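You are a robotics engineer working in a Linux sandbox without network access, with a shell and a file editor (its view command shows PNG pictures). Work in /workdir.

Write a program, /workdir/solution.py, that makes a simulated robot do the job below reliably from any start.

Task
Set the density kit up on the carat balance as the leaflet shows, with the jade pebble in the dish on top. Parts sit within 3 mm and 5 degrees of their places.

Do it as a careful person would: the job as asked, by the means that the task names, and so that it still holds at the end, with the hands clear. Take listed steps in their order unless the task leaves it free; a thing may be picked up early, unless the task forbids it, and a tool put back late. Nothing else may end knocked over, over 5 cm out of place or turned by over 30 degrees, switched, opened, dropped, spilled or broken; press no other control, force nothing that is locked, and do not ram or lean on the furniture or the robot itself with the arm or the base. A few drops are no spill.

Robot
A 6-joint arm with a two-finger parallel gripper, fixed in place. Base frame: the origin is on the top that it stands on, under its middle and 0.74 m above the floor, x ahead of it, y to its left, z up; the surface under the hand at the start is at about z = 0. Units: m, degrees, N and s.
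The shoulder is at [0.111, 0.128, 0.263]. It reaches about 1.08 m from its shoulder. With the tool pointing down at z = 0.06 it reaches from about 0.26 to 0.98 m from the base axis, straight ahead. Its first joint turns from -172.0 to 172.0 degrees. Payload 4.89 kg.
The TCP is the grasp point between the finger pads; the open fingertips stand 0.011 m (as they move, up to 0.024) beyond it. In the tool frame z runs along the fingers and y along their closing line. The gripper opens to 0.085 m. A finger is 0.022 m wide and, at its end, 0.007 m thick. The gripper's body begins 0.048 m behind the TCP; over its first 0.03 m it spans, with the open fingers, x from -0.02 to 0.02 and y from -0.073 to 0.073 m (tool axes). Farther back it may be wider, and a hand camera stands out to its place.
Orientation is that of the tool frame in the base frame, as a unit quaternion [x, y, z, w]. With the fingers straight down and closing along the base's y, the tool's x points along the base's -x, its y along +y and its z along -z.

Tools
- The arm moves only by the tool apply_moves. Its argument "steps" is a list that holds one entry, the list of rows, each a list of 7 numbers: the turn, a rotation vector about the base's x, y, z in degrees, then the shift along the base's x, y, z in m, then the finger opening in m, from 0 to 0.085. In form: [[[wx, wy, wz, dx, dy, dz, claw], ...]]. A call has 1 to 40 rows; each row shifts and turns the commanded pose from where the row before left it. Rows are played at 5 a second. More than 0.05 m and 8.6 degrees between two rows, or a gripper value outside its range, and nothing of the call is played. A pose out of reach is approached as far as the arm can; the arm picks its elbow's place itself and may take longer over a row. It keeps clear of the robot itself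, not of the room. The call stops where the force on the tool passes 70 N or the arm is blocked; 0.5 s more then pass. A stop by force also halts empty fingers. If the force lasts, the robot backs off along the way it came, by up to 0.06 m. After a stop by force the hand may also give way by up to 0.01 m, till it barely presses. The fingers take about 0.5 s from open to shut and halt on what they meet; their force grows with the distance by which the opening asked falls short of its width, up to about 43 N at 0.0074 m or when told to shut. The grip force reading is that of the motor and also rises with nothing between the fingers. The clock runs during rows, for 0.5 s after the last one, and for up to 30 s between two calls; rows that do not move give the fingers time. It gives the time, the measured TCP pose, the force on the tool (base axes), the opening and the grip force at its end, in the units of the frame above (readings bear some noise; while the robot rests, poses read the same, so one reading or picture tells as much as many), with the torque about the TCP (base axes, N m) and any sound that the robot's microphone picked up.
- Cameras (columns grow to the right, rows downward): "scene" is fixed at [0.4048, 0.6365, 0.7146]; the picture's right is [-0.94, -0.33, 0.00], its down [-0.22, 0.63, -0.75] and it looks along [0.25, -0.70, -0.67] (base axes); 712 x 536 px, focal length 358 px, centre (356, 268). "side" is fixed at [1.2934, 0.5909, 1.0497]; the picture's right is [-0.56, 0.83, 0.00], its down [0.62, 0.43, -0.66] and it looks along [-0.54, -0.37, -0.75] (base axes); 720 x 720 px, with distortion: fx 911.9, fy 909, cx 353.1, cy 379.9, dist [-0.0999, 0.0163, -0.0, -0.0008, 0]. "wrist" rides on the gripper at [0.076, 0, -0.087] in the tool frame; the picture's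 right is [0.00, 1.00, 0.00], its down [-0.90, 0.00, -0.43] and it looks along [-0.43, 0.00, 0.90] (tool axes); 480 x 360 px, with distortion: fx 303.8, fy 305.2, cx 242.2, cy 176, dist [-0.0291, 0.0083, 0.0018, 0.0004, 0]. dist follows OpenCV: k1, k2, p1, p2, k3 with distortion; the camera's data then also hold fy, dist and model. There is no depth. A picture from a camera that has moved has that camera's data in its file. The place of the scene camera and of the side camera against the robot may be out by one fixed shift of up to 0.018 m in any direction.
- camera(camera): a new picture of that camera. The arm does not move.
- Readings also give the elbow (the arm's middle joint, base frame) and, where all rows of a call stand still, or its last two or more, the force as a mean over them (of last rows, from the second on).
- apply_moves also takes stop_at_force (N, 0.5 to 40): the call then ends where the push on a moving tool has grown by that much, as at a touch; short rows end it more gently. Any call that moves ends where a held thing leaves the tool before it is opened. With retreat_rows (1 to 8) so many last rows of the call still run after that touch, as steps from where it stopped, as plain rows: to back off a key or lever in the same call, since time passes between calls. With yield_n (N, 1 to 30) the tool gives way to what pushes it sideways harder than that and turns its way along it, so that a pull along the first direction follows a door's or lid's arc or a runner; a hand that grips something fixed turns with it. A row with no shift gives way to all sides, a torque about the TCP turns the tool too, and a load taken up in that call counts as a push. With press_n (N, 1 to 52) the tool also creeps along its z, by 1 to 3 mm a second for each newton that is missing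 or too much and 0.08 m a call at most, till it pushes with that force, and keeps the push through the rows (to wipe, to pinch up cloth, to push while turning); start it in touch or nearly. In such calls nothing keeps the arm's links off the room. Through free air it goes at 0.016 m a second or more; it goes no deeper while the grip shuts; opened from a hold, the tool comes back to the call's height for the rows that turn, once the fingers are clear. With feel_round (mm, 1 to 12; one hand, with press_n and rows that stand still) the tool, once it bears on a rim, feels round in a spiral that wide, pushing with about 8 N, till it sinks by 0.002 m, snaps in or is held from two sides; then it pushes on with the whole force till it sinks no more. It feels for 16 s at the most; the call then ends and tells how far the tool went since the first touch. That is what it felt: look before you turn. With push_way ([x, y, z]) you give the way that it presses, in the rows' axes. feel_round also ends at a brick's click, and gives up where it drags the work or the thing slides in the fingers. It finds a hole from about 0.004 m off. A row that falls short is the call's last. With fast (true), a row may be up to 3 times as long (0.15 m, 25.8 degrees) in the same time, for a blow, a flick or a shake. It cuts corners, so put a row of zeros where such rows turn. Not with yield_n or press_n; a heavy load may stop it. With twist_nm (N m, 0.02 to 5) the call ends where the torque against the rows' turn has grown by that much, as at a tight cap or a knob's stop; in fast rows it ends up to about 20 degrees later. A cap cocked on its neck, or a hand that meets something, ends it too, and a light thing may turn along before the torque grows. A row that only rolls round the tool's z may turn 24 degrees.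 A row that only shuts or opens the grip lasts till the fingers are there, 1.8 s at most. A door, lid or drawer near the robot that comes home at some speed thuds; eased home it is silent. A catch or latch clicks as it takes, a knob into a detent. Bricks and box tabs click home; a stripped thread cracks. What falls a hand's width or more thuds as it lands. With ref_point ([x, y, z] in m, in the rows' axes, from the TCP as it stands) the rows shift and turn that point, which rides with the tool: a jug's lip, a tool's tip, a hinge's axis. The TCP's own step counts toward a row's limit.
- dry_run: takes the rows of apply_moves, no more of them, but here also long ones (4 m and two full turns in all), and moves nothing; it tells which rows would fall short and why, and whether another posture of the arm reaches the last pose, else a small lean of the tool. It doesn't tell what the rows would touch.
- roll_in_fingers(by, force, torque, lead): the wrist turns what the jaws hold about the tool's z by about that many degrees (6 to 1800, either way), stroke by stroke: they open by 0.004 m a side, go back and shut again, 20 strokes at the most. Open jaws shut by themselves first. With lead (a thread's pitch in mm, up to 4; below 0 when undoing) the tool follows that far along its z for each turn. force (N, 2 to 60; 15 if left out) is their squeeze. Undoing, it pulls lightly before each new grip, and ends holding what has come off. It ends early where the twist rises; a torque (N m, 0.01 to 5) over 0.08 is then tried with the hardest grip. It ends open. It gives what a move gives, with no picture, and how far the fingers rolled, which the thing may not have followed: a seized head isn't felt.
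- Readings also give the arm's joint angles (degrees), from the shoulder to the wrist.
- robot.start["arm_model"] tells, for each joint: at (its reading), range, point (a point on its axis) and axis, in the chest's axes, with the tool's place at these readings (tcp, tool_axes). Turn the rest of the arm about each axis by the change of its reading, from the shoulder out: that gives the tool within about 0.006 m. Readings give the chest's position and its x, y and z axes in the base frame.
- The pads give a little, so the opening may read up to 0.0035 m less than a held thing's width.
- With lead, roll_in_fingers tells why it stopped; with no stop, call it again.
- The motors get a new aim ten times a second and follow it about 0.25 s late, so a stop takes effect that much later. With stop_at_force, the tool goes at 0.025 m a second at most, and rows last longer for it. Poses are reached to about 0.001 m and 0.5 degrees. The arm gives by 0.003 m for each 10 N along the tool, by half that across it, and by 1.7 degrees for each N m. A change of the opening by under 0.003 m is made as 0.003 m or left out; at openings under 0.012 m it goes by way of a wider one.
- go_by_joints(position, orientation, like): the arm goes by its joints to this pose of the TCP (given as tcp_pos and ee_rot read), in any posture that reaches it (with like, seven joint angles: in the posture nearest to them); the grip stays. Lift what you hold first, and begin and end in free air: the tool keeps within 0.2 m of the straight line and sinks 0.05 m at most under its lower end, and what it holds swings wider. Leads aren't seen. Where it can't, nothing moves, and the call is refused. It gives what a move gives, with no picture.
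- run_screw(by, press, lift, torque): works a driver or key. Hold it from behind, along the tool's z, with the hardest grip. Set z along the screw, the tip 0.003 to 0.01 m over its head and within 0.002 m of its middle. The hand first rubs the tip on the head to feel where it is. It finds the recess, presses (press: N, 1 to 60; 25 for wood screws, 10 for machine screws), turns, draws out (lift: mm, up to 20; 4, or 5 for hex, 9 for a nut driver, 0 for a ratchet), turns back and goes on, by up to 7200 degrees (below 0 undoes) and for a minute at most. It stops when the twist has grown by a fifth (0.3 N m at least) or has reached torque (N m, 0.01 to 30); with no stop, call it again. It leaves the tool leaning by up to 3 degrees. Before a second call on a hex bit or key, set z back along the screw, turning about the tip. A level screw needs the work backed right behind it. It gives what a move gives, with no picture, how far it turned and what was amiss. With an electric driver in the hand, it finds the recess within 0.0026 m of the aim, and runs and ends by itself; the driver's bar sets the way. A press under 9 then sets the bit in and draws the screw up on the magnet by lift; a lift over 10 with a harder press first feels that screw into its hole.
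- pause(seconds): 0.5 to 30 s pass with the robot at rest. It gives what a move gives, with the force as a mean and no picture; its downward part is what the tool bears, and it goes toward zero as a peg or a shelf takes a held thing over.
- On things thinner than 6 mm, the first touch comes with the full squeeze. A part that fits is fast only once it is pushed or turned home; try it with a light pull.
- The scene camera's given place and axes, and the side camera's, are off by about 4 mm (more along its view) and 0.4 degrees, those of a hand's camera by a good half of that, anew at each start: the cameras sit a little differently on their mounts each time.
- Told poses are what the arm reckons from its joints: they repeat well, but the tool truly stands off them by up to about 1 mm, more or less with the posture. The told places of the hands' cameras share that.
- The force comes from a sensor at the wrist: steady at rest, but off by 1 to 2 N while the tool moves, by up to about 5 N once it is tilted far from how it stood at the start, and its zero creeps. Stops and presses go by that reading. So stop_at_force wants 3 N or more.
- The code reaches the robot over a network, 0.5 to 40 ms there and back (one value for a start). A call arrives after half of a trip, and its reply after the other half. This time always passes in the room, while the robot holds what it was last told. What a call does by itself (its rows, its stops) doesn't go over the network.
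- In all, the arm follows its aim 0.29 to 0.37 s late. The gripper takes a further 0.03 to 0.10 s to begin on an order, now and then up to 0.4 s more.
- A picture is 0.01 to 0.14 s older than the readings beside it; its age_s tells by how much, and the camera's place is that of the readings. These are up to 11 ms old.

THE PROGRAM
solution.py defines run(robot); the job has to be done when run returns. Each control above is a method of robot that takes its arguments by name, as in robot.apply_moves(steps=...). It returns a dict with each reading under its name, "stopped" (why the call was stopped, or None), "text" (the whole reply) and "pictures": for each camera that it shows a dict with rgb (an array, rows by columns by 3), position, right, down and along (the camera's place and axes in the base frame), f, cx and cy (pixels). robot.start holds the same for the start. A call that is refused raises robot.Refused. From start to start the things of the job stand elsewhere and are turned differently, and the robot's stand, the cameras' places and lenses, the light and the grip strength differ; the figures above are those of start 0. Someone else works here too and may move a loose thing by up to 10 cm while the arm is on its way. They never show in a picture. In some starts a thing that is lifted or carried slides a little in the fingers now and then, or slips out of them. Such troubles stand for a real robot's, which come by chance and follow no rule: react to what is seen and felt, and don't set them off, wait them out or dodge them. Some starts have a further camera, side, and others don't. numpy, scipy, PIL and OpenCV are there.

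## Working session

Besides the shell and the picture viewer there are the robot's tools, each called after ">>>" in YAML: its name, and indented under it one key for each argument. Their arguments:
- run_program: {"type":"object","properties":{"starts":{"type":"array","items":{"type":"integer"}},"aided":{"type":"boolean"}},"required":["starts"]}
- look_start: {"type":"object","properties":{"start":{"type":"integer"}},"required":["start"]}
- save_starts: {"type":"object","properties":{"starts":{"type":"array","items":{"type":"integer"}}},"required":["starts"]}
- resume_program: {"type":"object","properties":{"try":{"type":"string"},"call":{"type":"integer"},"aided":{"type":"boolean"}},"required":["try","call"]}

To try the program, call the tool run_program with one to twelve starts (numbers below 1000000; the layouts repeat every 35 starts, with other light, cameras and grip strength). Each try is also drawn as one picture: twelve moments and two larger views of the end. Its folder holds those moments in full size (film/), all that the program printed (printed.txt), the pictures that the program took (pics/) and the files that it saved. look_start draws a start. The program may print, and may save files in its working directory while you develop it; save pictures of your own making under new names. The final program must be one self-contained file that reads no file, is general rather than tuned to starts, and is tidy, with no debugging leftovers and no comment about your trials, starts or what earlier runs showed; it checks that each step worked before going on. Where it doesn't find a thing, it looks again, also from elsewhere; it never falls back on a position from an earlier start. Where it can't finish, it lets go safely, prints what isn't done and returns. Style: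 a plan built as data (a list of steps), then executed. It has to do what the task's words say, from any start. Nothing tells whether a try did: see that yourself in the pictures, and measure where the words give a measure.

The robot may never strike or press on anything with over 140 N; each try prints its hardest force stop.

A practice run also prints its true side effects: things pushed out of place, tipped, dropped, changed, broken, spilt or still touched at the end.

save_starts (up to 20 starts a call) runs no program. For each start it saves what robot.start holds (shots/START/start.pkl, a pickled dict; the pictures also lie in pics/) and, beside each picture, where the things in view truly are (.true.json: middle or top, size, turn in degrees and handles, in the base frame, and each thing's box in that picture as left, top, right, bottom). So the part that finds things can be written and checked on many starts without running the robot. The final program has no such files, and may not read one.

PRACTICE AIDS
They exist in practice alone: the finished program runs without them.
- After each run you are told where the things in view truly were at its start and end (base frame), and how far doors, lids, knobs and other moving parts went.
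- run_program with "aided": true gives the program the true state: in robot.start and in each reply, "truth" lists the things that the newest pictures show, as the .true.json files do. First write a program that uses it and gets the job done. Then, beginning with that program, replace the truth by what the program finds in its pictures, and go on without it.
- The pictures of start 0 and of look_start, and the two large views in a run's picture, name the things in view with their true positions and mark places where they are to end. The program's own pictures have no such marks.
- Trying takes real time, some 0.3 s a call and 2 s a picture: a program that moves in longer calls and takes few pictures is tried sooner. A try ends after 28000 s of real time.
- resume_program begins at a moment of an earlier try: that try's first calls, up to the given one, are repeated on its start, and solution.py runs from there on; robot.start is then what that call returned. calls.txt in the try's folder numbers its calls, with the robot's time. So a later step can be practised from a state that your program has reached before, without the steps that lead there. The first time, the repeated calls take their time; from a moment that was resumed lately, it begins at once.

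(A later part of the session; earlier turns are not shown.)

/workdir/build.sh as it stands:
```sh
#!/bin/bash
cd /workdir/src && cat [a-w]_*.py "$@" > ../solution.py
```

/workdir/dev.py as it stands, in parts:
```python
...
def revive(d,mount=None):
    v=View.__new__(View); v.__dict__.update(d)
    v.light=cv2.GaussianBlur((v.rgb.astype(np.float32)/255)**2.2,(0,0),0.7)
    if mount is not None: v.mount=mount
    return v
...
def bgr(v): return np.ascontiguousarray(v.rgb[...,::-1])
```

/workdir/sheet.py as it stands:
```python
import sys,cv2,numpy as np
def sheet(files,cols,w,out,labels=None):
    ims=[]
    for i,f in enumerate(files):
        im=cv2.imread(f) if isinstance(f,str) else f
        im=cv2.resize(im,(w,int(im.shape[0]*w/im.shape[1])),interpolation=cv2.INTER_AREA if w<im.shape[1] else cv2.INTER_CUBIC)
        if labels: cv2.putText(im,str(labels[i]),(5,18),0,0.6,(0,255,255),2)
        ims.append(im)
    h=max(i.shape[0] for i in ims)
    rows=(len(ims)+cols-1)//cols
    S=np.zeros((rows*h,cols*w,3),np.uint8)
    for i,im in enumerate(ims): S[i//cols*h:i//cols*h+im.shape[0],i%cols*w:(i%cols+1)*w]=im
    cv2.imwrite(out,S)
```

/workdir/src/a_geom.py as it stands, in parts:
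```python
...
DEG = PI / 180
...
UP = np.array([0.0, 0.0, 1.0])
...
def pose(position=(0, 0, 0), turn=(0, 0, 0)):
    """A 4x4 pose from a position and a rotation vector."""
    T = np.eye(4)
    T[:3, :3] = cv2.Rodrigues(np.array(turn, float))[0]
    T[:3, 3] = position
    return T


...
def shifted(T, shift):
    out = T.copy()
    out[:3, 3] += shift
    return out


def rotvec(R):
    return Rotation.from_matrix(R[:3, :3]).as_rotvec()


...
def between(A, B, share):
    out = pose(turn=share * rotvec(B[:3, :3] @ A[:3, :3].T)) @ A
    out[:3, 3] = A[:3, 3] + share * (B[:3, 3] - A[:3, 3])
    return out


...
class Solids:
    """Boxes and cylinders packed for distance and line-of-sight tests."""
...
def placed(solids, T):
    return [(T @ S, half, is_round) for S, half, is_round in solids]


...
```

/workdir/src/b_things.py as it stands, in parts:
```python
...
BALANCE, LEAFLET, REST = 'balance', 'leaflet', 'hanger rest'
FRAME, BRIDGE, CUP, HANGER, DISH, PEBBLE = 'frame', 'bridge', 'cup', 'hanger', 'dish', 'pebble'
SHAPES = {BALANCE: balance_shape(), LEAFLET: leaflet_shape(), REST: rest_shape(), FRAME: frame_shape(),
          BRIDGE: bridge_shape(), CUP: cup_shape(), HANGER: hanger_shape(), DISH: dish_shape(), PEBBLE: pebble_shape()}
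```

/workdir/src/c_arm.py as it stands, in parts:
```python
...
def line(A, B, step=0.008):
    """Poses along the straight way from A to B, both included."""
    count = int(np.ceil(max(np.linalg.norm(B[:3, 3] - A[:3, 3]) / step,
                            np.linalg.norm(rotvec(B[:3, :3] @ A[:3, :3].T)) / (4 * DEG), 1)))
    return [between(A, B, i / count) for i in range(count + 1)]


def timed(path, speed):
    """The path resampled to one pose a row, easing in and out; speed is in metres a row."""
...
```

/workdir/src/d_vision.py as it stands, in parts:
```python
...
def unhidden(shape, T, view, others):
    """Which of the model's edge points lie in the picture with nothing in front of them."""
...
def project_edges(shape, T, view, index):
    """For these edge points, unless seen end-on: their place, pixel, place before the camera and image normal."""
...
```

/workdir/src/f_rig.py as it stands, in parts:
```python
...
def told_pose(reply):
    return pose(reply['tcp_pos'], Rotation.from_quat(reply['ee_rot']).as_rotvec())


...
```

View /workdir/runs/010_start1/film.png

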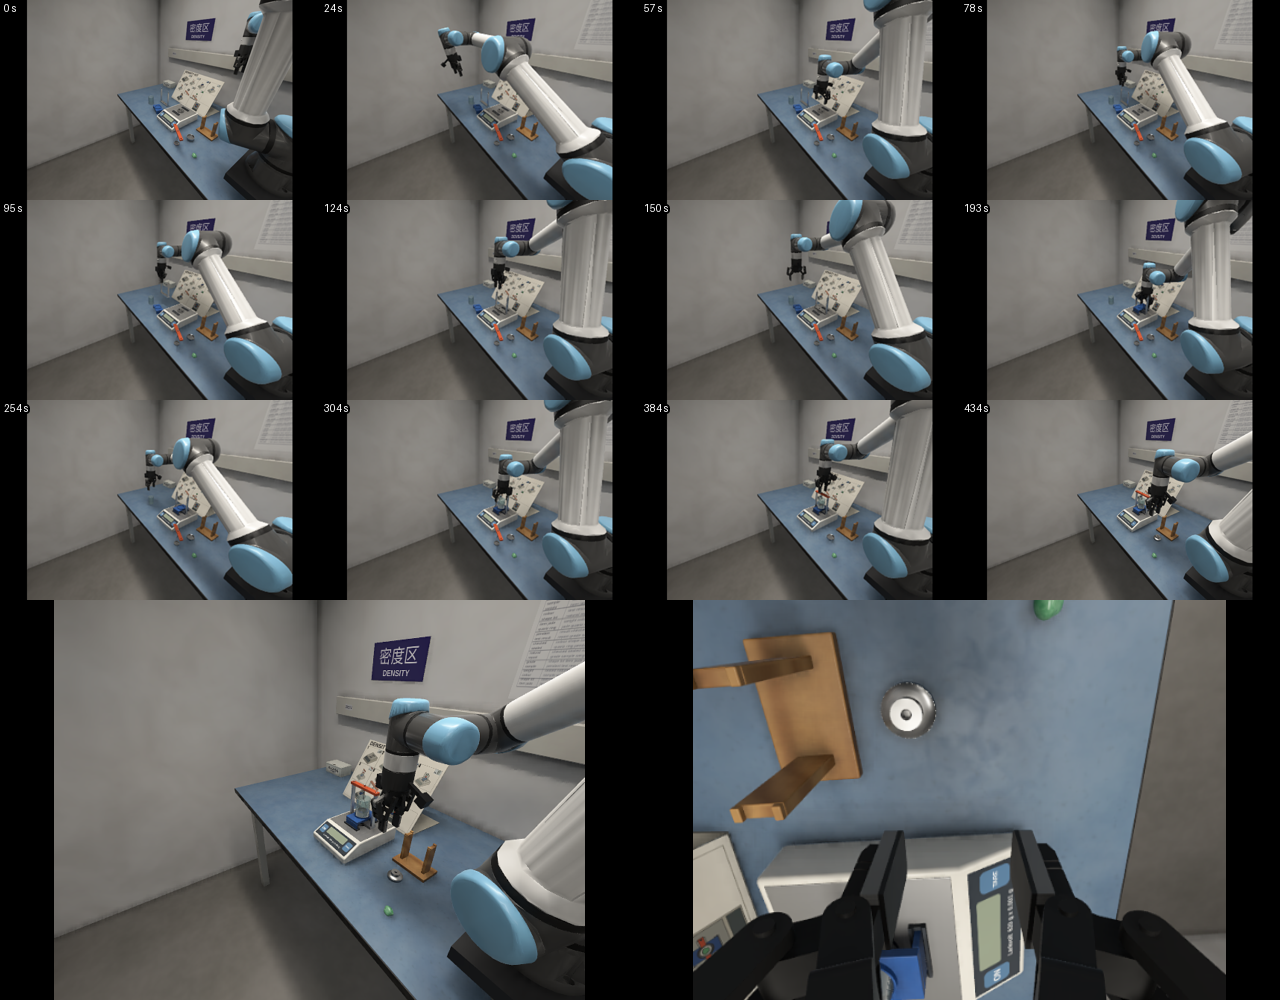

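```bash
cd /workdir && cat >> dev.py <<'E'
def load_log(run):
    d=pickle.load(open(glob.glob(f'/workdir/runs/{run}*/log.pkl')[0],'rb')); V=[]
    for e in d['log']:
        if e[0]=='view':
            v=revive(e[1],e[2]); v.places,v.held,v.in_hand,v.width=e[3:]; V.append(v)
    return V,d
def full(v,items,z=2):
    im=cv2.resize(bgr(v),None,fx=z,fy=z,interpolation=cv2.INTER_CUBIC)
    for k,(n,T) in enumerate(items):
        oth=Solids([x for m,P in items if m!=n for x in placed(SHAPES[m].blockers,P)])
        pix=project_edges(SHAPES[n],T,v,unhidden(SHAPES[n],T,v,oth))[1]
        for u in pix: cv2.circle(im,(int(round(((u[0]+.5)*z-.5)*8)),int(round(((u[1]+.5)*z-.5)*8))),8,[(0,255,255),(0,0,255),(0,255,0),(255,0,255)][k%4],-1,cv2.LINE_AA,3)
    return im
def scene_of(v,names=None):
    it=[(v.held,v.tool@v.in_hand)] if v.held else []
    return it+[(n,T) for n,T in v.places.items() if names is None or n in names]
E
python - <<'E'
from dev import *
V,d=load_log('010_start0')
sheet([full(V[i],scene_of(V[i],[BALANCE,FRAME])) for i in (30,31)]+[full(V[i],scene_of(V[i],[BALANCE,FRAME])) for i in (21,22)],2,960,'v/a.png')
E
grep -A3 '^\[4[01]\]' runs/010_start0/notes.txt | grep -e aligned -e lowered; grep -e lowered -e aligned runs/010_start0/notes.txt | cut -c1-100
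```

```text
[40] aligned bridge d[ 0.1 -1.5  9.8] r[0.2 0.  0.1] F[0.16, 0.05, -1.79] None
[40] lowered bridge d[-0.  -0.4  2.6] r[0.4 0.  0.1] F[0.6, 0.2, -0.8] stopped in row 18: the force o
[19] aligned frame d[-0.4  0.1 16.8] r[-0.1 -0.1 -0. ] F[0.11, -0.28, -1.55] None
[19] lowered frame d[ 0.3 -0.6 -0.1] r[-0.1 -0.1 -0. ] F[0.03, -0.45, -0.89] None
[30] aligned bridge d[0.9 0.1 8.9] r[-0.  -0.1 -0.1] F[0.06, -0.76, -1.03] None
[30] lowered bridge d[ 1.  -0.2  4.7] r[-0.2 -0.3  0.3] F[0.2, -1.0, -0.2] stopped in row 14: the fo
[32] aligned bridge d[ 0.5  0.1 10. ] r[0.  0.2 0.2] F[-0.03, -0.89, -1.46] None
[32] lowered bridge d[0.6 0.  5.1] r[-0.5 -0.1  0.2] F[-0.3, -0.6, -0.2] stopped in row 14: the forc
[34] aligned bridge d[ 0.4  0.3 10.1] r[-0.2  0.2  0.2] F[0.13, -0.83, -1.61] None
[34] lowered bridge d[0.5 0.3 4.8] r[-0.3  0.2  0.2] F[0.3, 0.1, -0.2] stopped in row 12: the force 
[36] aligned bridge d[-0.9  0.4  9.6] r[-0.1  0.   0.2] F[0.83, -0.49, -1.27] None
[36] lowered bridge d[-1.1  0.5  5.1] r[-0.1  0.   0.2] F[0.4, -1.0, 0.4] stopped in row 13: the for
[38] aligned bridge d[0.5 1.  9.7] r[ 0.1  0.  -0.2] F[-0.18, -0.54, -1.5] None
[38] lowered bridge d[0.4 1.2 5.2] r[ 0.2 -0.  -0.2] F[-0.5, -0.3, 0.4] stopped in row 14: the force
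[40] aligned bridge d[ 0.1 -1.5  9.8] r[0.2 0.  0.1] F[0.16, 0.05, -1.79] None
[40] lowered bridge d[-0.  -0.4  2.6] r[0.4 0.  0.1] F[0.6, 0.2, -0.8] stopped in row 18: the force 
[42] aligned bridge d[2.  0.7 9.2] r[-0.2 -0.1  0.1] F[0.61, -0.33, -1.05] None
[42] lowered bridge d[2.  0.7 5.1] r[-0.2 -0.1  0.1] F[-0.6, -1.3, 0.5] stopped in row 14: the force
[44] aligned bridge d[-1.4 -1.2  9.6] r[ 0.1 -0.1 -0.2] F[0.61, -0.12, -0.96] None
[44] lowered bridge d[-1.5 -1.2  5.2] r[-0.3  0.  -0.2] F[0.5, 0.2, 0.5] stopped in row 16: the forc
[46] aligned bridge d[ 1.5 -0.5  9.7] r[ 0.  -0.3 -0.3] F[0.2, -0.93, -1.89] None
[46] lowered bridge d[ 2.  -1.2  5.3] r[-0.1 -0.4 -0.2] F[0.1, 0.0, -0.5] stopped in row 11: the for
[48] aligned bridge d[-1.3  1.   9.5] r[-0.1  0.1  0.2] F[0.11, -0.07, -1.57] None
[48] lowered bridge d[-1.3  0.4  5.2] r[-0.3  0.2  0.1] F[0.4, -0.4, 0.4] stopped in row 11: the for
```

View /workdir/v/a.png

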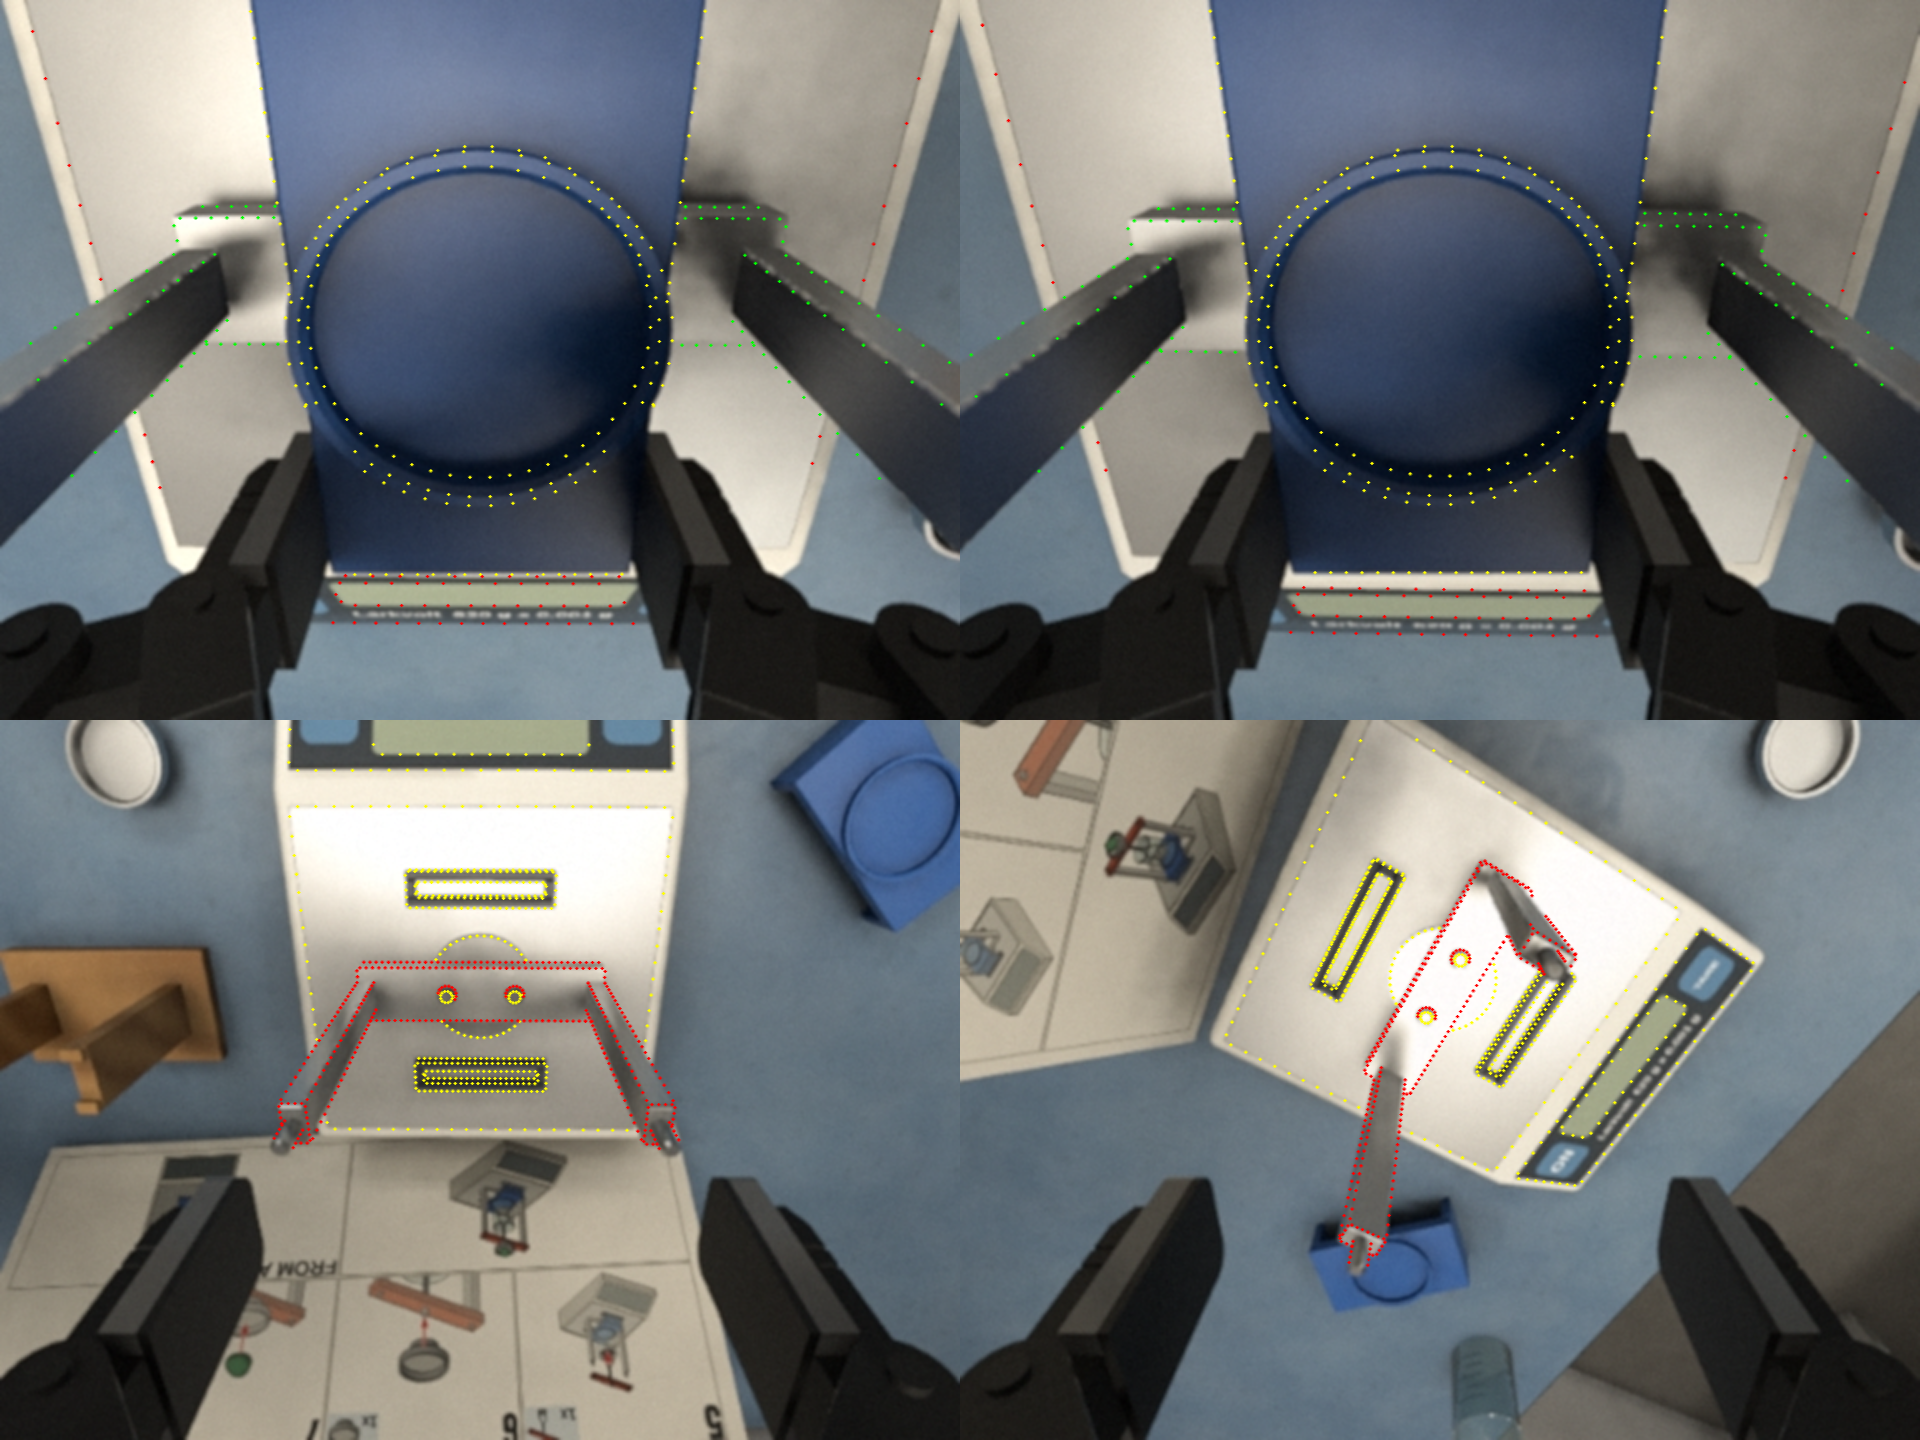

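```bash
cd /workdir && cat > src/x_arm.py <<'E'


np.set_printoptions(suppress=True, linewidth=170)
def run(robot):
    cmd=[told_pose(robot.start)]; out=open('arm.txt','w')
    def play(poses,label,**o):
        chain=[cmd[0],*poses]
        rows=[[*rotvec(B[:3,:3]@A[:3,:3].T)/DEG,*(B[:3,3]-A[:3,3]),0.05] for A,B in zip(chain,chain[1:])]+[[0]*6+[0.05]]*2
        r=robot.apply_moves(steps=[np.array(rows,float).tolist()],**o); cmd[0]=poses[-1]; M=told_pose(r)
        print(label,((M[:3,3]-cmd[0][:3,3])*1000).round(1),(rotvec(M[:3,:3]@cmd[0][:3,:3].T)/DEG).round(1),file=out)
    rng=np.random.default_rng(0)
    H=shifted(cmd[0],(0.05,0.1,-0.05))
    play(timed(line(cmd[0],H),0.03),'home')
    def rnd():
        T=pose(turn=rng.normal(size=3)*2*DEG)@H; T[:3,3]=H[:3,3]+rng.normal(size=3)*0.012; return T
    for i in range(7):
        B=rnd(); play([between(cmd[0],B,s) for s in (.25,.5,.75,1)],'coarse')
    for i in range(5):
        B=rnd(); play([between(cmd[0],B,s) for s in np.linspace(0,1,37)[1:]],'slow')
    for i in range(5):
        B=rnd(); play([between(cmd[0],B,s) for s in (.25,.5,.75)]+[shifted(B,UP*.004),B],'hop4')
        play([shifted(B,-UP*0.0006*k) for k in range(1,12)],' creep',stop_at_force=4)
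    for i in range(9): play([shifted(cmd[0],(0.0003,0,0))],'x+.3')
    for i in range(8):
        T=pose(turn=(0,0,.15*DEG))@cmd[0]; T[:3,3]=cmd[0][:3,3]; play([T],'rz+.15')
E
./build.sh x_arm.py
```

```text
(no output)
```

>>> run_program:
  starts: [0]

```text
start 0: the program ran to its end; ended at 104 s after 40 calls; force stops 0; side effects: none; picture: runs/011_start0/film.png
truly, at the start (base frame, m): weighing frame middle [0.807, -0.066, 0.072], turned 159.0 degrees; beaker bridge middle [0.806, 0.062, 0.018], turned -136.0 degrees; density cup middle [0.878, 0.182, 0.035], turned -30.0 degrees; basket hanger middle [0.324, 0.176, 0.053], turned 61.0 degrees; weighing dish middle [0.419, 0.089, 0.011], turned 36.0 degrees; jade pebble middle [0.26, -0.017, 0.008], turned -126.0 degrees; leaflet middle [0.522, -0.23, 0.133], turned -176.0 degrees; carat balance middle [0.6, 0.017, 0.04], turned 180.0 degrees; hanger rest middle [0.38, -0.045, 0.056], turned 180.0 degrees
truly, at the end (base frame, m): weighing frame middle [0.807, -0.066, 0.072], turned 159.0 degrees; beaker bridge middle [0.806, 0.062, 0.018], turned -136.0 degrees; density cup middle [0.878, 0.182, 0.035], turned -30.0 degrees; basket hanger middle [0.324, 0.176, 0.053], turned 61.0 degrees; weighing dish middle [0.419, 0.089, 0.011], turned 36.0 degrees; jade pebble middle [0.26, -0.017, 0.008], turned -126.0 degrees; carat balance middle [0.6, 0.017, 0.04], turned 180.0 degrees; hanger rest middle [0.38, -0.045, 0.056], turned 180.0 degrees; leaflet middle [0.522, -0.23, 0.133], turned -176.0 degrees
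```

```bash
cd /workdir && paste - - < runs/011_start0/arm.txt
```

```text
home [ 0.1 -0.  -0.2] [ 0.1 -0.   0. ]	coarse [-0.1  0.1  0.8] [-0.  -0.2 -0.1]
coarse [-0.3  0.3  0.7] [-0.1  0.1 -0.2]	coarse [-0.3 -0.5 -0.1] [-0.   0.1 -0.1]
coarse [-0.2 -0.9 -0.1] [ 0.1 -0.  -0.2]	coarse [-0.5 -0.4  0.4] [-0.1 -0.1 -0.1]
coarse [ 0.  -0.6  0.6] [ 0.3 -0.  -0.1]	coarse [ 0.1 -0.4 -0.2] [ 0.2 -0.1 -0.2]
slow [ 0.1 -0.7 -1.5] [-0.2 -0.1 -0.1]	slow [-0.5 -1.6 -0.5] [ 0.1 -0.1  0.2]
slow [-1.7 -1.5  1. ] [-0.1  0.2 -0.1]	slow [-1.4 -1.6  0. ] [ 0.1  0.3 -0.2]
slow [-2.4 -1.6 -1. ] [ 0.2 -0.   0.1]	hop4 [-2.7 -2.1 -0.2] [0.  0.2 0. ]
 creep [-3.  -1.9  0.1] [0.  0.2 0. ]	hop4 [-2.9 -1.1 -0.4] [0.2 0.1 0.1]
 creep [-2.8 -1.7 -0.5] [0.2 0.1 0.1]	hop4 [-2.3 -1.   0. ] [ 0.1  0.2 -0.1]
 creep [-2.2 -0.8 -0.3] [ 0.1  0.2 -0.1]	hop4 [-2.6 -1.4 -0.1] [0.1 0.2 0.4]
 creep [-2.9 -1.5 -0.3] [0.1 0.2 0.4]	hop4 [-2.5 -1.3 -0.5] [0.1 0.4 0. ]
 creep [-2.6 -1.  -0.7] [0.1 0.4 0. ]	x+.3 [-2.9 -1.  -0.7] [0.1 0.4 0. ]
x+.3 [-3.2 -1.  -0.7] [0.1 0.4 0. ]	x+.3 [-2.4 -0.6 -0.6] [0.1 0.4 0. ]
x+.3 [-2.7 -0.6 -0.6] [0.1 0.4 0. ]	x+.3 [-3.  -0.6 -0.6] [0.1 0.4 0. ]
x+.3 [-2.1 -1.  -0.5] [0.1 0.4 0. ]	x+.3 [-2.4 -1.  -0.4] [0.1 0.4 0. ]
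x+.3 [-2.7 -1.  -0.4] [0.1 0.4 0. ]	x+.3 [-3.  -1.  -0.4] [0.1 0.4 0. ]
rz+.15 [-3.  -1.  -0.4] [ 0.1  0.4 -0.1]	rz+.15 [-2.3 -0.5 -0.6] [0.1 0.4 0.2]
rz+.15 [-2.3 -0.5 -0.6] [0.1 0.4 0.1]	rz+.15 [-2.3 -0.5 -0.6] [ 0.1  0.4 -0.1]
rz+.15 [-2.4 -0.5 -0.6] [0.1 0.4 0.2]	rz+.15 [-2.4 -0.5 -0.6] [0.1 0.4 0.1]
rz+.15 [-2.4 -0.5 -0.6] [ 0.1  0.4 -0.1]	rz+.15 [-2.4 -0.5 -0.7] [0.1 0.4 0.3]
```

```bash
cd /workdir && cat build.sh && wc -l src/* && cat src/a_geom.py src/b_shape.py src/b_things.py
```

```text
#!/bin/bash
cd /workdir/src && cat [a-w]_*.py "$@" > ../solution.py
  177 src/a_geom.py
   63 src/b_shape.py
  113 src/b_things.py
  161 src/c_arm.py
  241 src/d_vision.py
  141 src/e_search.py
  122 src/f_rig.py
   75 src/g_plan.py
  433 src/h_job.py
   25 src/x_arm.py
   60 src/x_collect.py
   39 src/x_debug.py
   28 src/x_survey.py
 1678 total
"""Sets the density kit up on the carat balance, as its leaflet shows.

Every part is found by fitting the edges of a small 3D model to pictures of the
hand camera. Grips and paths are picked against the same models, and each part
is measured in the fingers before it is seated and on the balance afterwards.
"""
import copy
import itertools
from dataclasses import dataclass

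import cv2
import numpy as np
from scipy import ndimage
from scipy.spatial.transform import Rotation

PI = np.pi
DEG = PI / 180
MM = 0.001
UP = np.array([0.0, 0.0, 1.0])


class Trouble(Exception):
    """A step did not work out and may be tried again; the message says what was seen or felt."""


class Unable(Exception):
    """The job can't be finished."""


# ---------------------------------------------------------------- poses

def pose(position=(0, 0, 0), turn=(0, 0, 0)):
    """A 4x4 pose from a position and a rotation vector."""
    T = np.eye(4)
    T[:3, :3] = cv2.Rodrigues(np.array(turn, float))[0]
    T[:3, 3] = position
    return T


def flat(x=0.0, y=0.0, z=0.0, yaw=0.0):
    return pose((x, y, z), (0, 0, yaw))


def inverse(T):
    out = np.eye(4)
    out[:3, :3] = T[:3, :3].T
    out[:3, 3] = -T[:3, :3].T @ T[:3, 3]
    return out


def carry(T, points):
    return np.asarray(points, float) @ T[:3, :3].T + T[:3, 3]


def shifted(T, shift):
    out = T.copy()
    out[:3, 3] += shift
    return out


def rotvec(R):
    return Rotation.from_matrix(R[:3, :3]).as_rotvec()


def yaw_of(T):
    return np.arctan2(T[1, 0], T[0, 0])


def tilt_of(T):
    return np.arccos(np.clip(T[2, 2], -1, 1))


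def wrap(angle):
    return (angle + PI) % (2 * PI) - PI


def unit(v):
    return v / np.maximum(np.linalg.norm(v, axis=-1, keepdims=True), 1e-12)


def between(A, B, share):
    out = pose(turn=share * rotvec(B[:3, :3] @ A[:3, :3].T)) @ A
    out[:3, 3] = A[:3, 3] + share * (B[:3, 3] - A[:3, 3])
    return out


TOOL_DOWN = np.diag([-1.0, 1.0, -1.0, 1.0])


def tool_pose(position, yaw, pitch=0.0, roll=0.0):
    """The tool pointing down, turned by yaw; a pitch below 0 swings the fingers away from the camera."""
    return flat(*position, yaw) @ pose(turn=(0, pitch, 0)) @ pose(turn=(roll, 0, 0)) @ TOOL_DOWN


# ---------------------------------------------------------------- shapes

def box(x, y, z, frame=np.eye(4)):
    """A solid box from its three ranges: (pose, half sizes, is round)."""
    spans = np.array([x, y, z], float)
    return frame @ pose(spans.mean(1)), np.abs(spans[:, 1] - spans[:, 0]) / 2, False


def rod(x, y, z, radius):
    """A solid upright cylinder."""
    return pose((x, y, np.mean(z))), np.array([radius, radius, abs(z[1] - z[0]) / 2]), True


def span(half, middle=0.0):
    return middle - half, middle + half


class Solids:
    """Boxes and cylinders packed for distance and line-of-sight tests."""

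    def __init__(self, solids):
        self.count = len(solids)
        self.axes = np.array([s[0][:3, :3] for s in solids]).reshape(-1, 3, 3)
        self.centre = np.array([s[0][:3, 3] for s in solids]).reshape(-1, 3)
        self.half = np.array([s[1] for s in solids]).reshape(-1, 3)
        self.round = np.array([s[2] for s in solids], bool)

    def _local(self, points):
        every = points @ self.axes.transpose(1, 0, 2).reshape(3, -1)
        return every.reshape(len(points), -1, 3) - np.einsum('kij,ki->kj', self.axes, self.centre)

    def distance(self, points):
        if not self.count:
            return np.full(len(points), 1.0)
        local = self._local(points)
        q = np.abs(local) - self.half
        q[:, self.round, 0] = np.hypot(local[:, self.round, 0], local[:, self.round, 1]) - self.half[self.round, 0]
        q[:, self.round, 1] = -1.0
        outside = np.maximum(q, 0)
        return (np.sqrt(np.einsum('nki,nki->nk', outside, outside)) + np.minimum(q.max(2), 0)).min(1)

    def hide(self, eye, points, shrink=0.3 * MM):
        """Which points have a solid between them and the eye."""
        if not self.count or not len(points):
            return np.zeros(len(points), bool)
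        start = self._local(eye[None])
        way = self._local(points) - start
        way[np.abs(way) < 1e-9] = 1e-9
        half = self.half - shrink
        one, two = (-half - start) / way, (half - start) / way
        enter, leave = np.minimum(one, two).max(2), np.maximum(one, two).min(2)
        a = (way[..., :2] ** 2).sum(2)
        b = (way[..., :2] * start[..., :2]).sum(2)
        root = b * b - a * ((start[..., :2] ** 2).sum(2) - half[:, 0] ** 2)
        reach = np.sqrt(np.maximum(root, 0))
        enter = np.where(self.round, np.maximum(enter, (-b - reach) / a), enter)
        leave = np.where(self.round, np.minimum(leave, (-b + reach) / a), leave)
        return ((enter < leave) & (enter < 1) & (leave > 0)).any(1)


def placed(solids, T):
    return [(T @ S, half, is_round) for S, half, is_round in solids]


def balls_in(solids):
    """Balls (x, y, z, radius) that fill the solids."""
    balls = []
    for S, half, is_round in solids:
        radius = min(half.min(), 0.01)
        step = max(1.3 * radius, 0.008)
        ticks = [np.linspace(radius - h, h - radius, 1 + int(np.ceil(2 * (h - radius) / step))) for h in half]
        if is_round:
            rim = half[0] - radius
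            turns = np.linspace(0, 2 * PI, max(1, int(np.ceil(2 * PI * rim / step))), endpoint=False)
            grid = [(rim * np.cos(a), rim * np.sin(a), z) for a in turns for z in ticks[2]]
        else:
            grid = list(itertools.product(*ticks))
        balls.append(np.c_[carry(S, grid), np.full(len(grid), radius)])
    return np.vstack(balls)


def moved_balls(balls, T):
    return np.c_[carry(T, balls[:, :3]), balls[:, 3]]


def stroke(start, end, step=0.003):
    """Points and tangents along a straight edge."""
    start, end = np.array(start, float), np.array(end, float)
    count = max(1, round(np.linalg.norm(end - start) / step + 0.01))
    shares = (np.arange(count)[:, None] + 0.5) / count
    return np.c_[start + shares * (end - start), np.tile(unit(end - start), (count, 1))]


def loop(corners, step=0.003):
    return np.vstack([stroke(a, b, step) for a, b in zip(corners, corners[1:] + corners[:1])])


def oblong(x, y, z, step=0.003):
    return loop([(x[0], y[0], z), (x[1], y[0], z), (x[1], y[1], z), (x[0], y[1], z)], step)


def uprights(x, y, z, step=0.003):
    return np.vstack([stroke((a, b, z[0]), (a, b, z[1]), step) for a in x for b in y])


def ring(x, y, z, radius, count=48):
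    a = (np.arange(count) + 0.5) * 2 * PI / count
    return np.c_[x + radius * np.cos(a), y + radius * np.sin(a), z + 0 * a, -np.sin(a), np.cos(a), 0 * a]


def tube(x, y, z, radius, count=4):
    """Rows (x, y, z, radius) along an upright round wall, whose outline depends on the eye."""
    shares = (np.arange(count) + 0.5) / count
    radius = np.broadcast_to(radius, 2)
    return np.c_[np.tile((x, y), (count, 1)), np.interp(shares, (0, 1), z), np.interp(shares, (0, 1), radius)]


class Shape:
    """A thing in its own frame: solids to keep clear of, and the edges that a camera sees of it.

    marks are the edges to search for from afar; period is the turn after which it looks the same, 0 if round.
    colour is the hue that it shows at the points skin; topples are the turns that lay it down on the table.
    """

    def __init__(self, solids, edges, marks, tubes=(), opaque=None, period=PI, colour=None, skin=(), topples=()):
        self.solids, self.period, self.marks = solids, period, np.vstack(marks)
        self.blockers = solids if opaque is None else opaque
        self.opaque = Solids(self.blockers)
        self.balls = balls_in(solids)
        self.edges = np.vstack(edges)
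        self.tubes = np.vstack([np.zeros((0, 4)), *tubes])
        self.colour, self.skin = colour, np.reshape(skin, (-1, 3))
        self.middle = (self.balls[:, :3].min(0) + self.balls[:, :3].max(0)) / 2
        self.lies = [np.eye(4)]
        for turn in topples:
            lie = pose(turn=np.multiply(turn, DEG))
            self.lies.append(shifted(lie, -np.r_[carry(lie, self.middle)[:2], carry(lie, self.edges[:, :3])[:, 2].min()]))

    def outline(self, eye):
        """Edge points and their tangents, for an eye in the thing's frame."""
        axis, radius = self.tubes[:, :3], self.tubes[:, 3:]
        toward = (eye - axis) * (1, 1, 0)
        ratio = np.minimum(radius / np.maximum(np.linalg.norm(toward, axis=1, keepdims=True), 1e-6), 1)
        toward = unit(toward)
        sides = [axis + radius * (ratio * toward + s * np.sqrt(1 - ratio ** 2) * np.cross(UP, toward)) for s in (1, -1)]
        return np.vstack([self.edges[:, :3], *sides]), np.vstack([self.edges[:, 3:], np.tile(UP, (2 * len(axis), 1))])


PLATE_TOP, PAN_TOP, POST_TOP, DECK_TOP, BAR_UNDER, BAR_TOP, DISH_FLOOR = 0.062, 0.066, 0.13, 0.0305, 0.088, 0.098, 0.015
SIDES = (1, -1)


def balance_shape():
    """Origin under the pan's middle; x runs along the pan's two pins and y toward the display."""
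    def panel(x, shares, step):
        y, z = np.interp(shares, (0, 1), (0.0962, 0.1491)), np.interp(shares, (0, 1), (0.058, 0.0296))
        return loop([(-x, y[0], z[0]), (x, y[0], z[0]), (x, y[1], z[1]), (-x, y[1], z[1])], step)

    slope = pose((0, 0.09, PLATE_TOP), (-28.2 * DEG, 0, 0))
    solids = [box(span(0.092), span(0.09), (0, PLATE_TOP)), box(span(0.092), (0.09, 0.155), (0, 0.027)),
              box(span(0.092), (0, 0.073), (-0.028, -0.0005), slope), rod(0, 0, (PLATE_TOP, PAN_TOP), 0.026)]
    solids += [rod(s * 0.016, 0, (PAN_TOP, 0.079), 0.004) for s in SIDES]
    edges = [ring(0, 0, PAN_TOP, 0.0258), oblong(span(0.0847), span(0.0818), PLATE_TOP, 0.008),
             panel(0.084, (0, 1), 0.008), panel(0.047, (0.12, 0.564), 0.008)]
    edges += [ring(s * 0.016, 0, 0.079, 0.0028, 12) for s in SIDES]
    marks = [panel(0.084, (0, 1), 0.012), panel(0.047, (0.12, 0.564), 0.012),
             loop([(-0.091, 0.09, 0.058), (-0.091, -0.089, 0.058), (0.091, -0.089, 0.058), (0.091, 0.09, 0.058)], 0.02)[:27]]
    walls = []
    for y in (0.047, -0.047):
        edges += [oblong(span(a), span(b, y), z) for a, b in ((0.0339, 0.008), (0.0296, 0.0035)) for z in (PLATE_TOP, 0.068)]
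        marks += [oblong(span(0.033), span(0.007, y), 0.065, 0.008)]
        walls += [box(span(0.0339), (y + s * 0.0035, y + s * 0.008), (PLATE_TOP, 0.068)) for s in SIDES]
        walls += [box((s * 0.0296, s * 0.0339), span(0.008, y), (PLATE_TOP, 0.068)) for s in SIDES]
    tubes = [tube(s * 0.016, 0, (PAN_TOP, 0.078), 0.004) for s in SIDES]
    return Shape(solids, edges, marks, tubes, solids + walls, 2 * PI)


def frame_shape():
    """A bar along x with two holes, and at each end a post with a pin on top."""
    x, y = span(0.0578), span(0.013)
    solids = [box(x, y, (0, 0.01))]
    edges = [oblong(x, y, 0.01), oblong(x, y, 0)]
    marks = [oblong(x, y, 0.01, 0.006)]
    for s in SIDES:
        x, y = span(0.0039, s * 0.0538), span(0.0067)
        solids += [box(x, y, (0.01, POST_TOP)), rod(s * 0.0538, 0, (POST_TOP, 0.144), 0.003)]
        edges += [uprights(x, y, (0.01, POST_TOP), 0.005), oblong(x, y, POST_TOP, 0.002), ring(s * 0.016, 0, 0.01, 0.0043, 16)]
        marks += [uprights((s * 0.0538,), span(0.004), (0.02, 0.14), 0.012)]
    tubes = [tube(s * 0.0538, 0, (POST_TOP, 0.142), 0.0029, 5) for s in SIDES]
    return Shape(solids, edges, marks, tubes, topples=[(93, 0, 0)])


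def bridge_shape():
    """A deck along y on two thin legs, with a ring on top."""
    x, y = span(0.0288), span(0.0497)
    solids = [box(x, y, (0.0223, DECK_TOP))] + [box(x, (s * 0.0443, s * 0.0497), (0, 0.024)) for s in SIDES]
    edges = [oblong(x, y, DECK_TOP)] + [ring(0, 0, z, r) for z in (DECK_TOP, 0.0358) for r in (0.0287, 0.0268)]
    for s in SIDES:
        leg = (s * 0.0443, s * 0.0497)
        edges += [uprights(x, leg, (0, 0.0223)), oblong(x, leg, 0), stroke((s * x[1], -0.044, 0.0223), (s * x[1], 0.044, 0.0223))]
    wall = [box((0.0268, 0.0285), span(0.0036), (0.029, 0.0358), flat(yaw=a)) for a in np.arange(24) * PI / 12]
    marks = [oblong(x, y, DECK_TOP, 0.006), ring(0, 0, 0.033, 0.0275, 24)]
    skin = [(a, b, 0.028) for a in (-0.018, 0.018) for b in (-0.038, 0, 0.038)]
    return Shape(solids + [rod(0, 0, (DECK_TOP, 0.036), 0.029)], edges, marks, opaque=solids + wall,
                 colour=(-0.085, 0.15), skin=skin)


def cup_shape():
    edges = [ring(0, 0, 0.0695, 0.0259, 64), ring(0, 0, 0.0003, 0.0248)]
    marks = [ring(0, 0, 0.0695, 0.0255, 40), ring(0, 0, 0, 0.0248, 40)]
    return Shape([rod(0, 0, (0, 0.07), 0.026)], edges, marks, [tube(0, 0, (0, 0.0695), (0.0248, 0.0254), 20)],
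                 [rod(0, 0, (0, 0.02), 0.0248)], 0)


def hanger_shape():
    """A bar along x with a pin on top, and below it a basket on two wires."""
    x, y = span(0.0616), span(0.0088)
    opaque = [box(x, y, (BAR_UNDER + 0.0003, BAR_TOP)), rod(0, 0, (BAR_TOP, 0.106), 0.003), rod(0, 0, (0, 0.0084), 0.016)]
    wires = [box(span(0.016), span(0.0015), (0.008, 0.04)), box(span(0.003), span(0.0015), (0.04, BAR_UNDER))]
    edges = [oblong(x, y, BAR_UNDER + 0.0003), oblong(x, y, BAR_TOP - 0.0002), uprights(x, y, (BAR_UNDER, BAR_TOP), 0.002),
             ring(0, 0, 0.0084, 0.016, 32), ring(0, 0, 0, 0.016, 32), ring(0, 0, 0.0084, 0.0137, 32)]
    edges += [ring(s * 0.0538, 0, BAR_TOP - 0.0002, 0.0035, 16) for s in SIDES]
    marks = [oblong(x, y, z, 0.012) for z in (BAR_UNDER, BAR_TOP)] + [ring(0, 0, 0.004, 0.016, 16)]
    marks += [stroke((0, 0, 0.05), (0, 0, BAR_UNDER), 0.005), uprights(span(0.015), (0,), (0.01, 0.032), 0.005)]
    return Shape(opaque + wires, edges, marks, [tube(0, 0, (BAR_TOP, 0.105), 0.003)], opaque, colour=(0.25, -0.075),
                 skin=[(a * s, 0, 0.093) for a in (0.015, 0.03, 0.043) for s in SIDES], topples=[(94.5, 0, 0), (0, 62, 0)])


def dish_shape():
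    solids = [rod(0, 0, (0.0129, 0.021), 0.023), rod(0, 0, (0, 0.013), 0.016)]
    edges = [ring(0, 0, 0.0209, 0.0229), ring(0, 0, 0.0209, 0.021), ring(0, 0, 0.0129, 0.0229)]
    return Shape(solids, edges, [ring(0, 0, 0.02, 0.022, 40)], [tube(0, 0, (0.0129, 0.0209), 0.0229)], period=0)


def pebble_shape():
    outline = [ring(0, 0, 0.008, 0.011, 16)]
    return Shape([rod(0, 0, (0, 0.017), 0.012)], outline, outline, period=0, colour=(-0.12, -0.095), skin=[(0, 0, 0.009)])


def rest_shape():
    x, y = span(0.0594), span(0.0345)
    solids = [box(x, y, (0, 0.012))] + [box(span(0.005, s * 0.04), span(0.016), (0.012, 0.111)) for s in SIDES]
    edges = [oblong(x, y, 0.012, 0.005)] + [uprights(span(0.0046, s * 0.04), span(0.0156), (0.012, 0.11), 0.012) for s in SIDES]
    return Shape(solids, edges, edges, colour=(0.1, -0.1), skin=[(a, b, 0.008) for a in (-0.05, 0, 0.05) for b in span(0.025)])


def leaflet_shape():
    """Origin in the middle of the card's foot; the card leans back toward -y."""
    lean = pose((0, 0, 0.003), (30.2 * DEG, 0, 0))
    corners = carry(lean, [(-0.2105, 0, 0), (0.2105, 0, 0), (0.2105, 0, 0.303), (-0.2105, 0, 0.303)])
    card = box(span(0.2105), (-0.004, -0.0005), (0, 0.303), lean)
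    solids = [card, box(span(0.2105), (-0.195, -0.1), (0, 0.16))]
    return Shape(solids, [loop(list(corners), 0.01)], [loop(list(corners), 0.02)], opaque=[card], period=2 * PI)


BALANCE, LEAFLET, REST = 'balance', 'leaflet', 'hanger rest'
FRAME, BRIDGE, CUP, HANGER, DISH, PEBBLE = 'frame', 'bridge', 'cup', 'hanger', 'dish', 'pebble'
SHAPES = {BALANCE: balance_shape(), LEAFLET: leaflet_shape(), REST: rest_shape(), FRAME: frame_shape(),
          BRIDGE: bridge_shape(), CUP: cup_shape(), HANGER: hanger_shape(), DISH: dish_shape(), PEBBLE: pebble_shape()}
```

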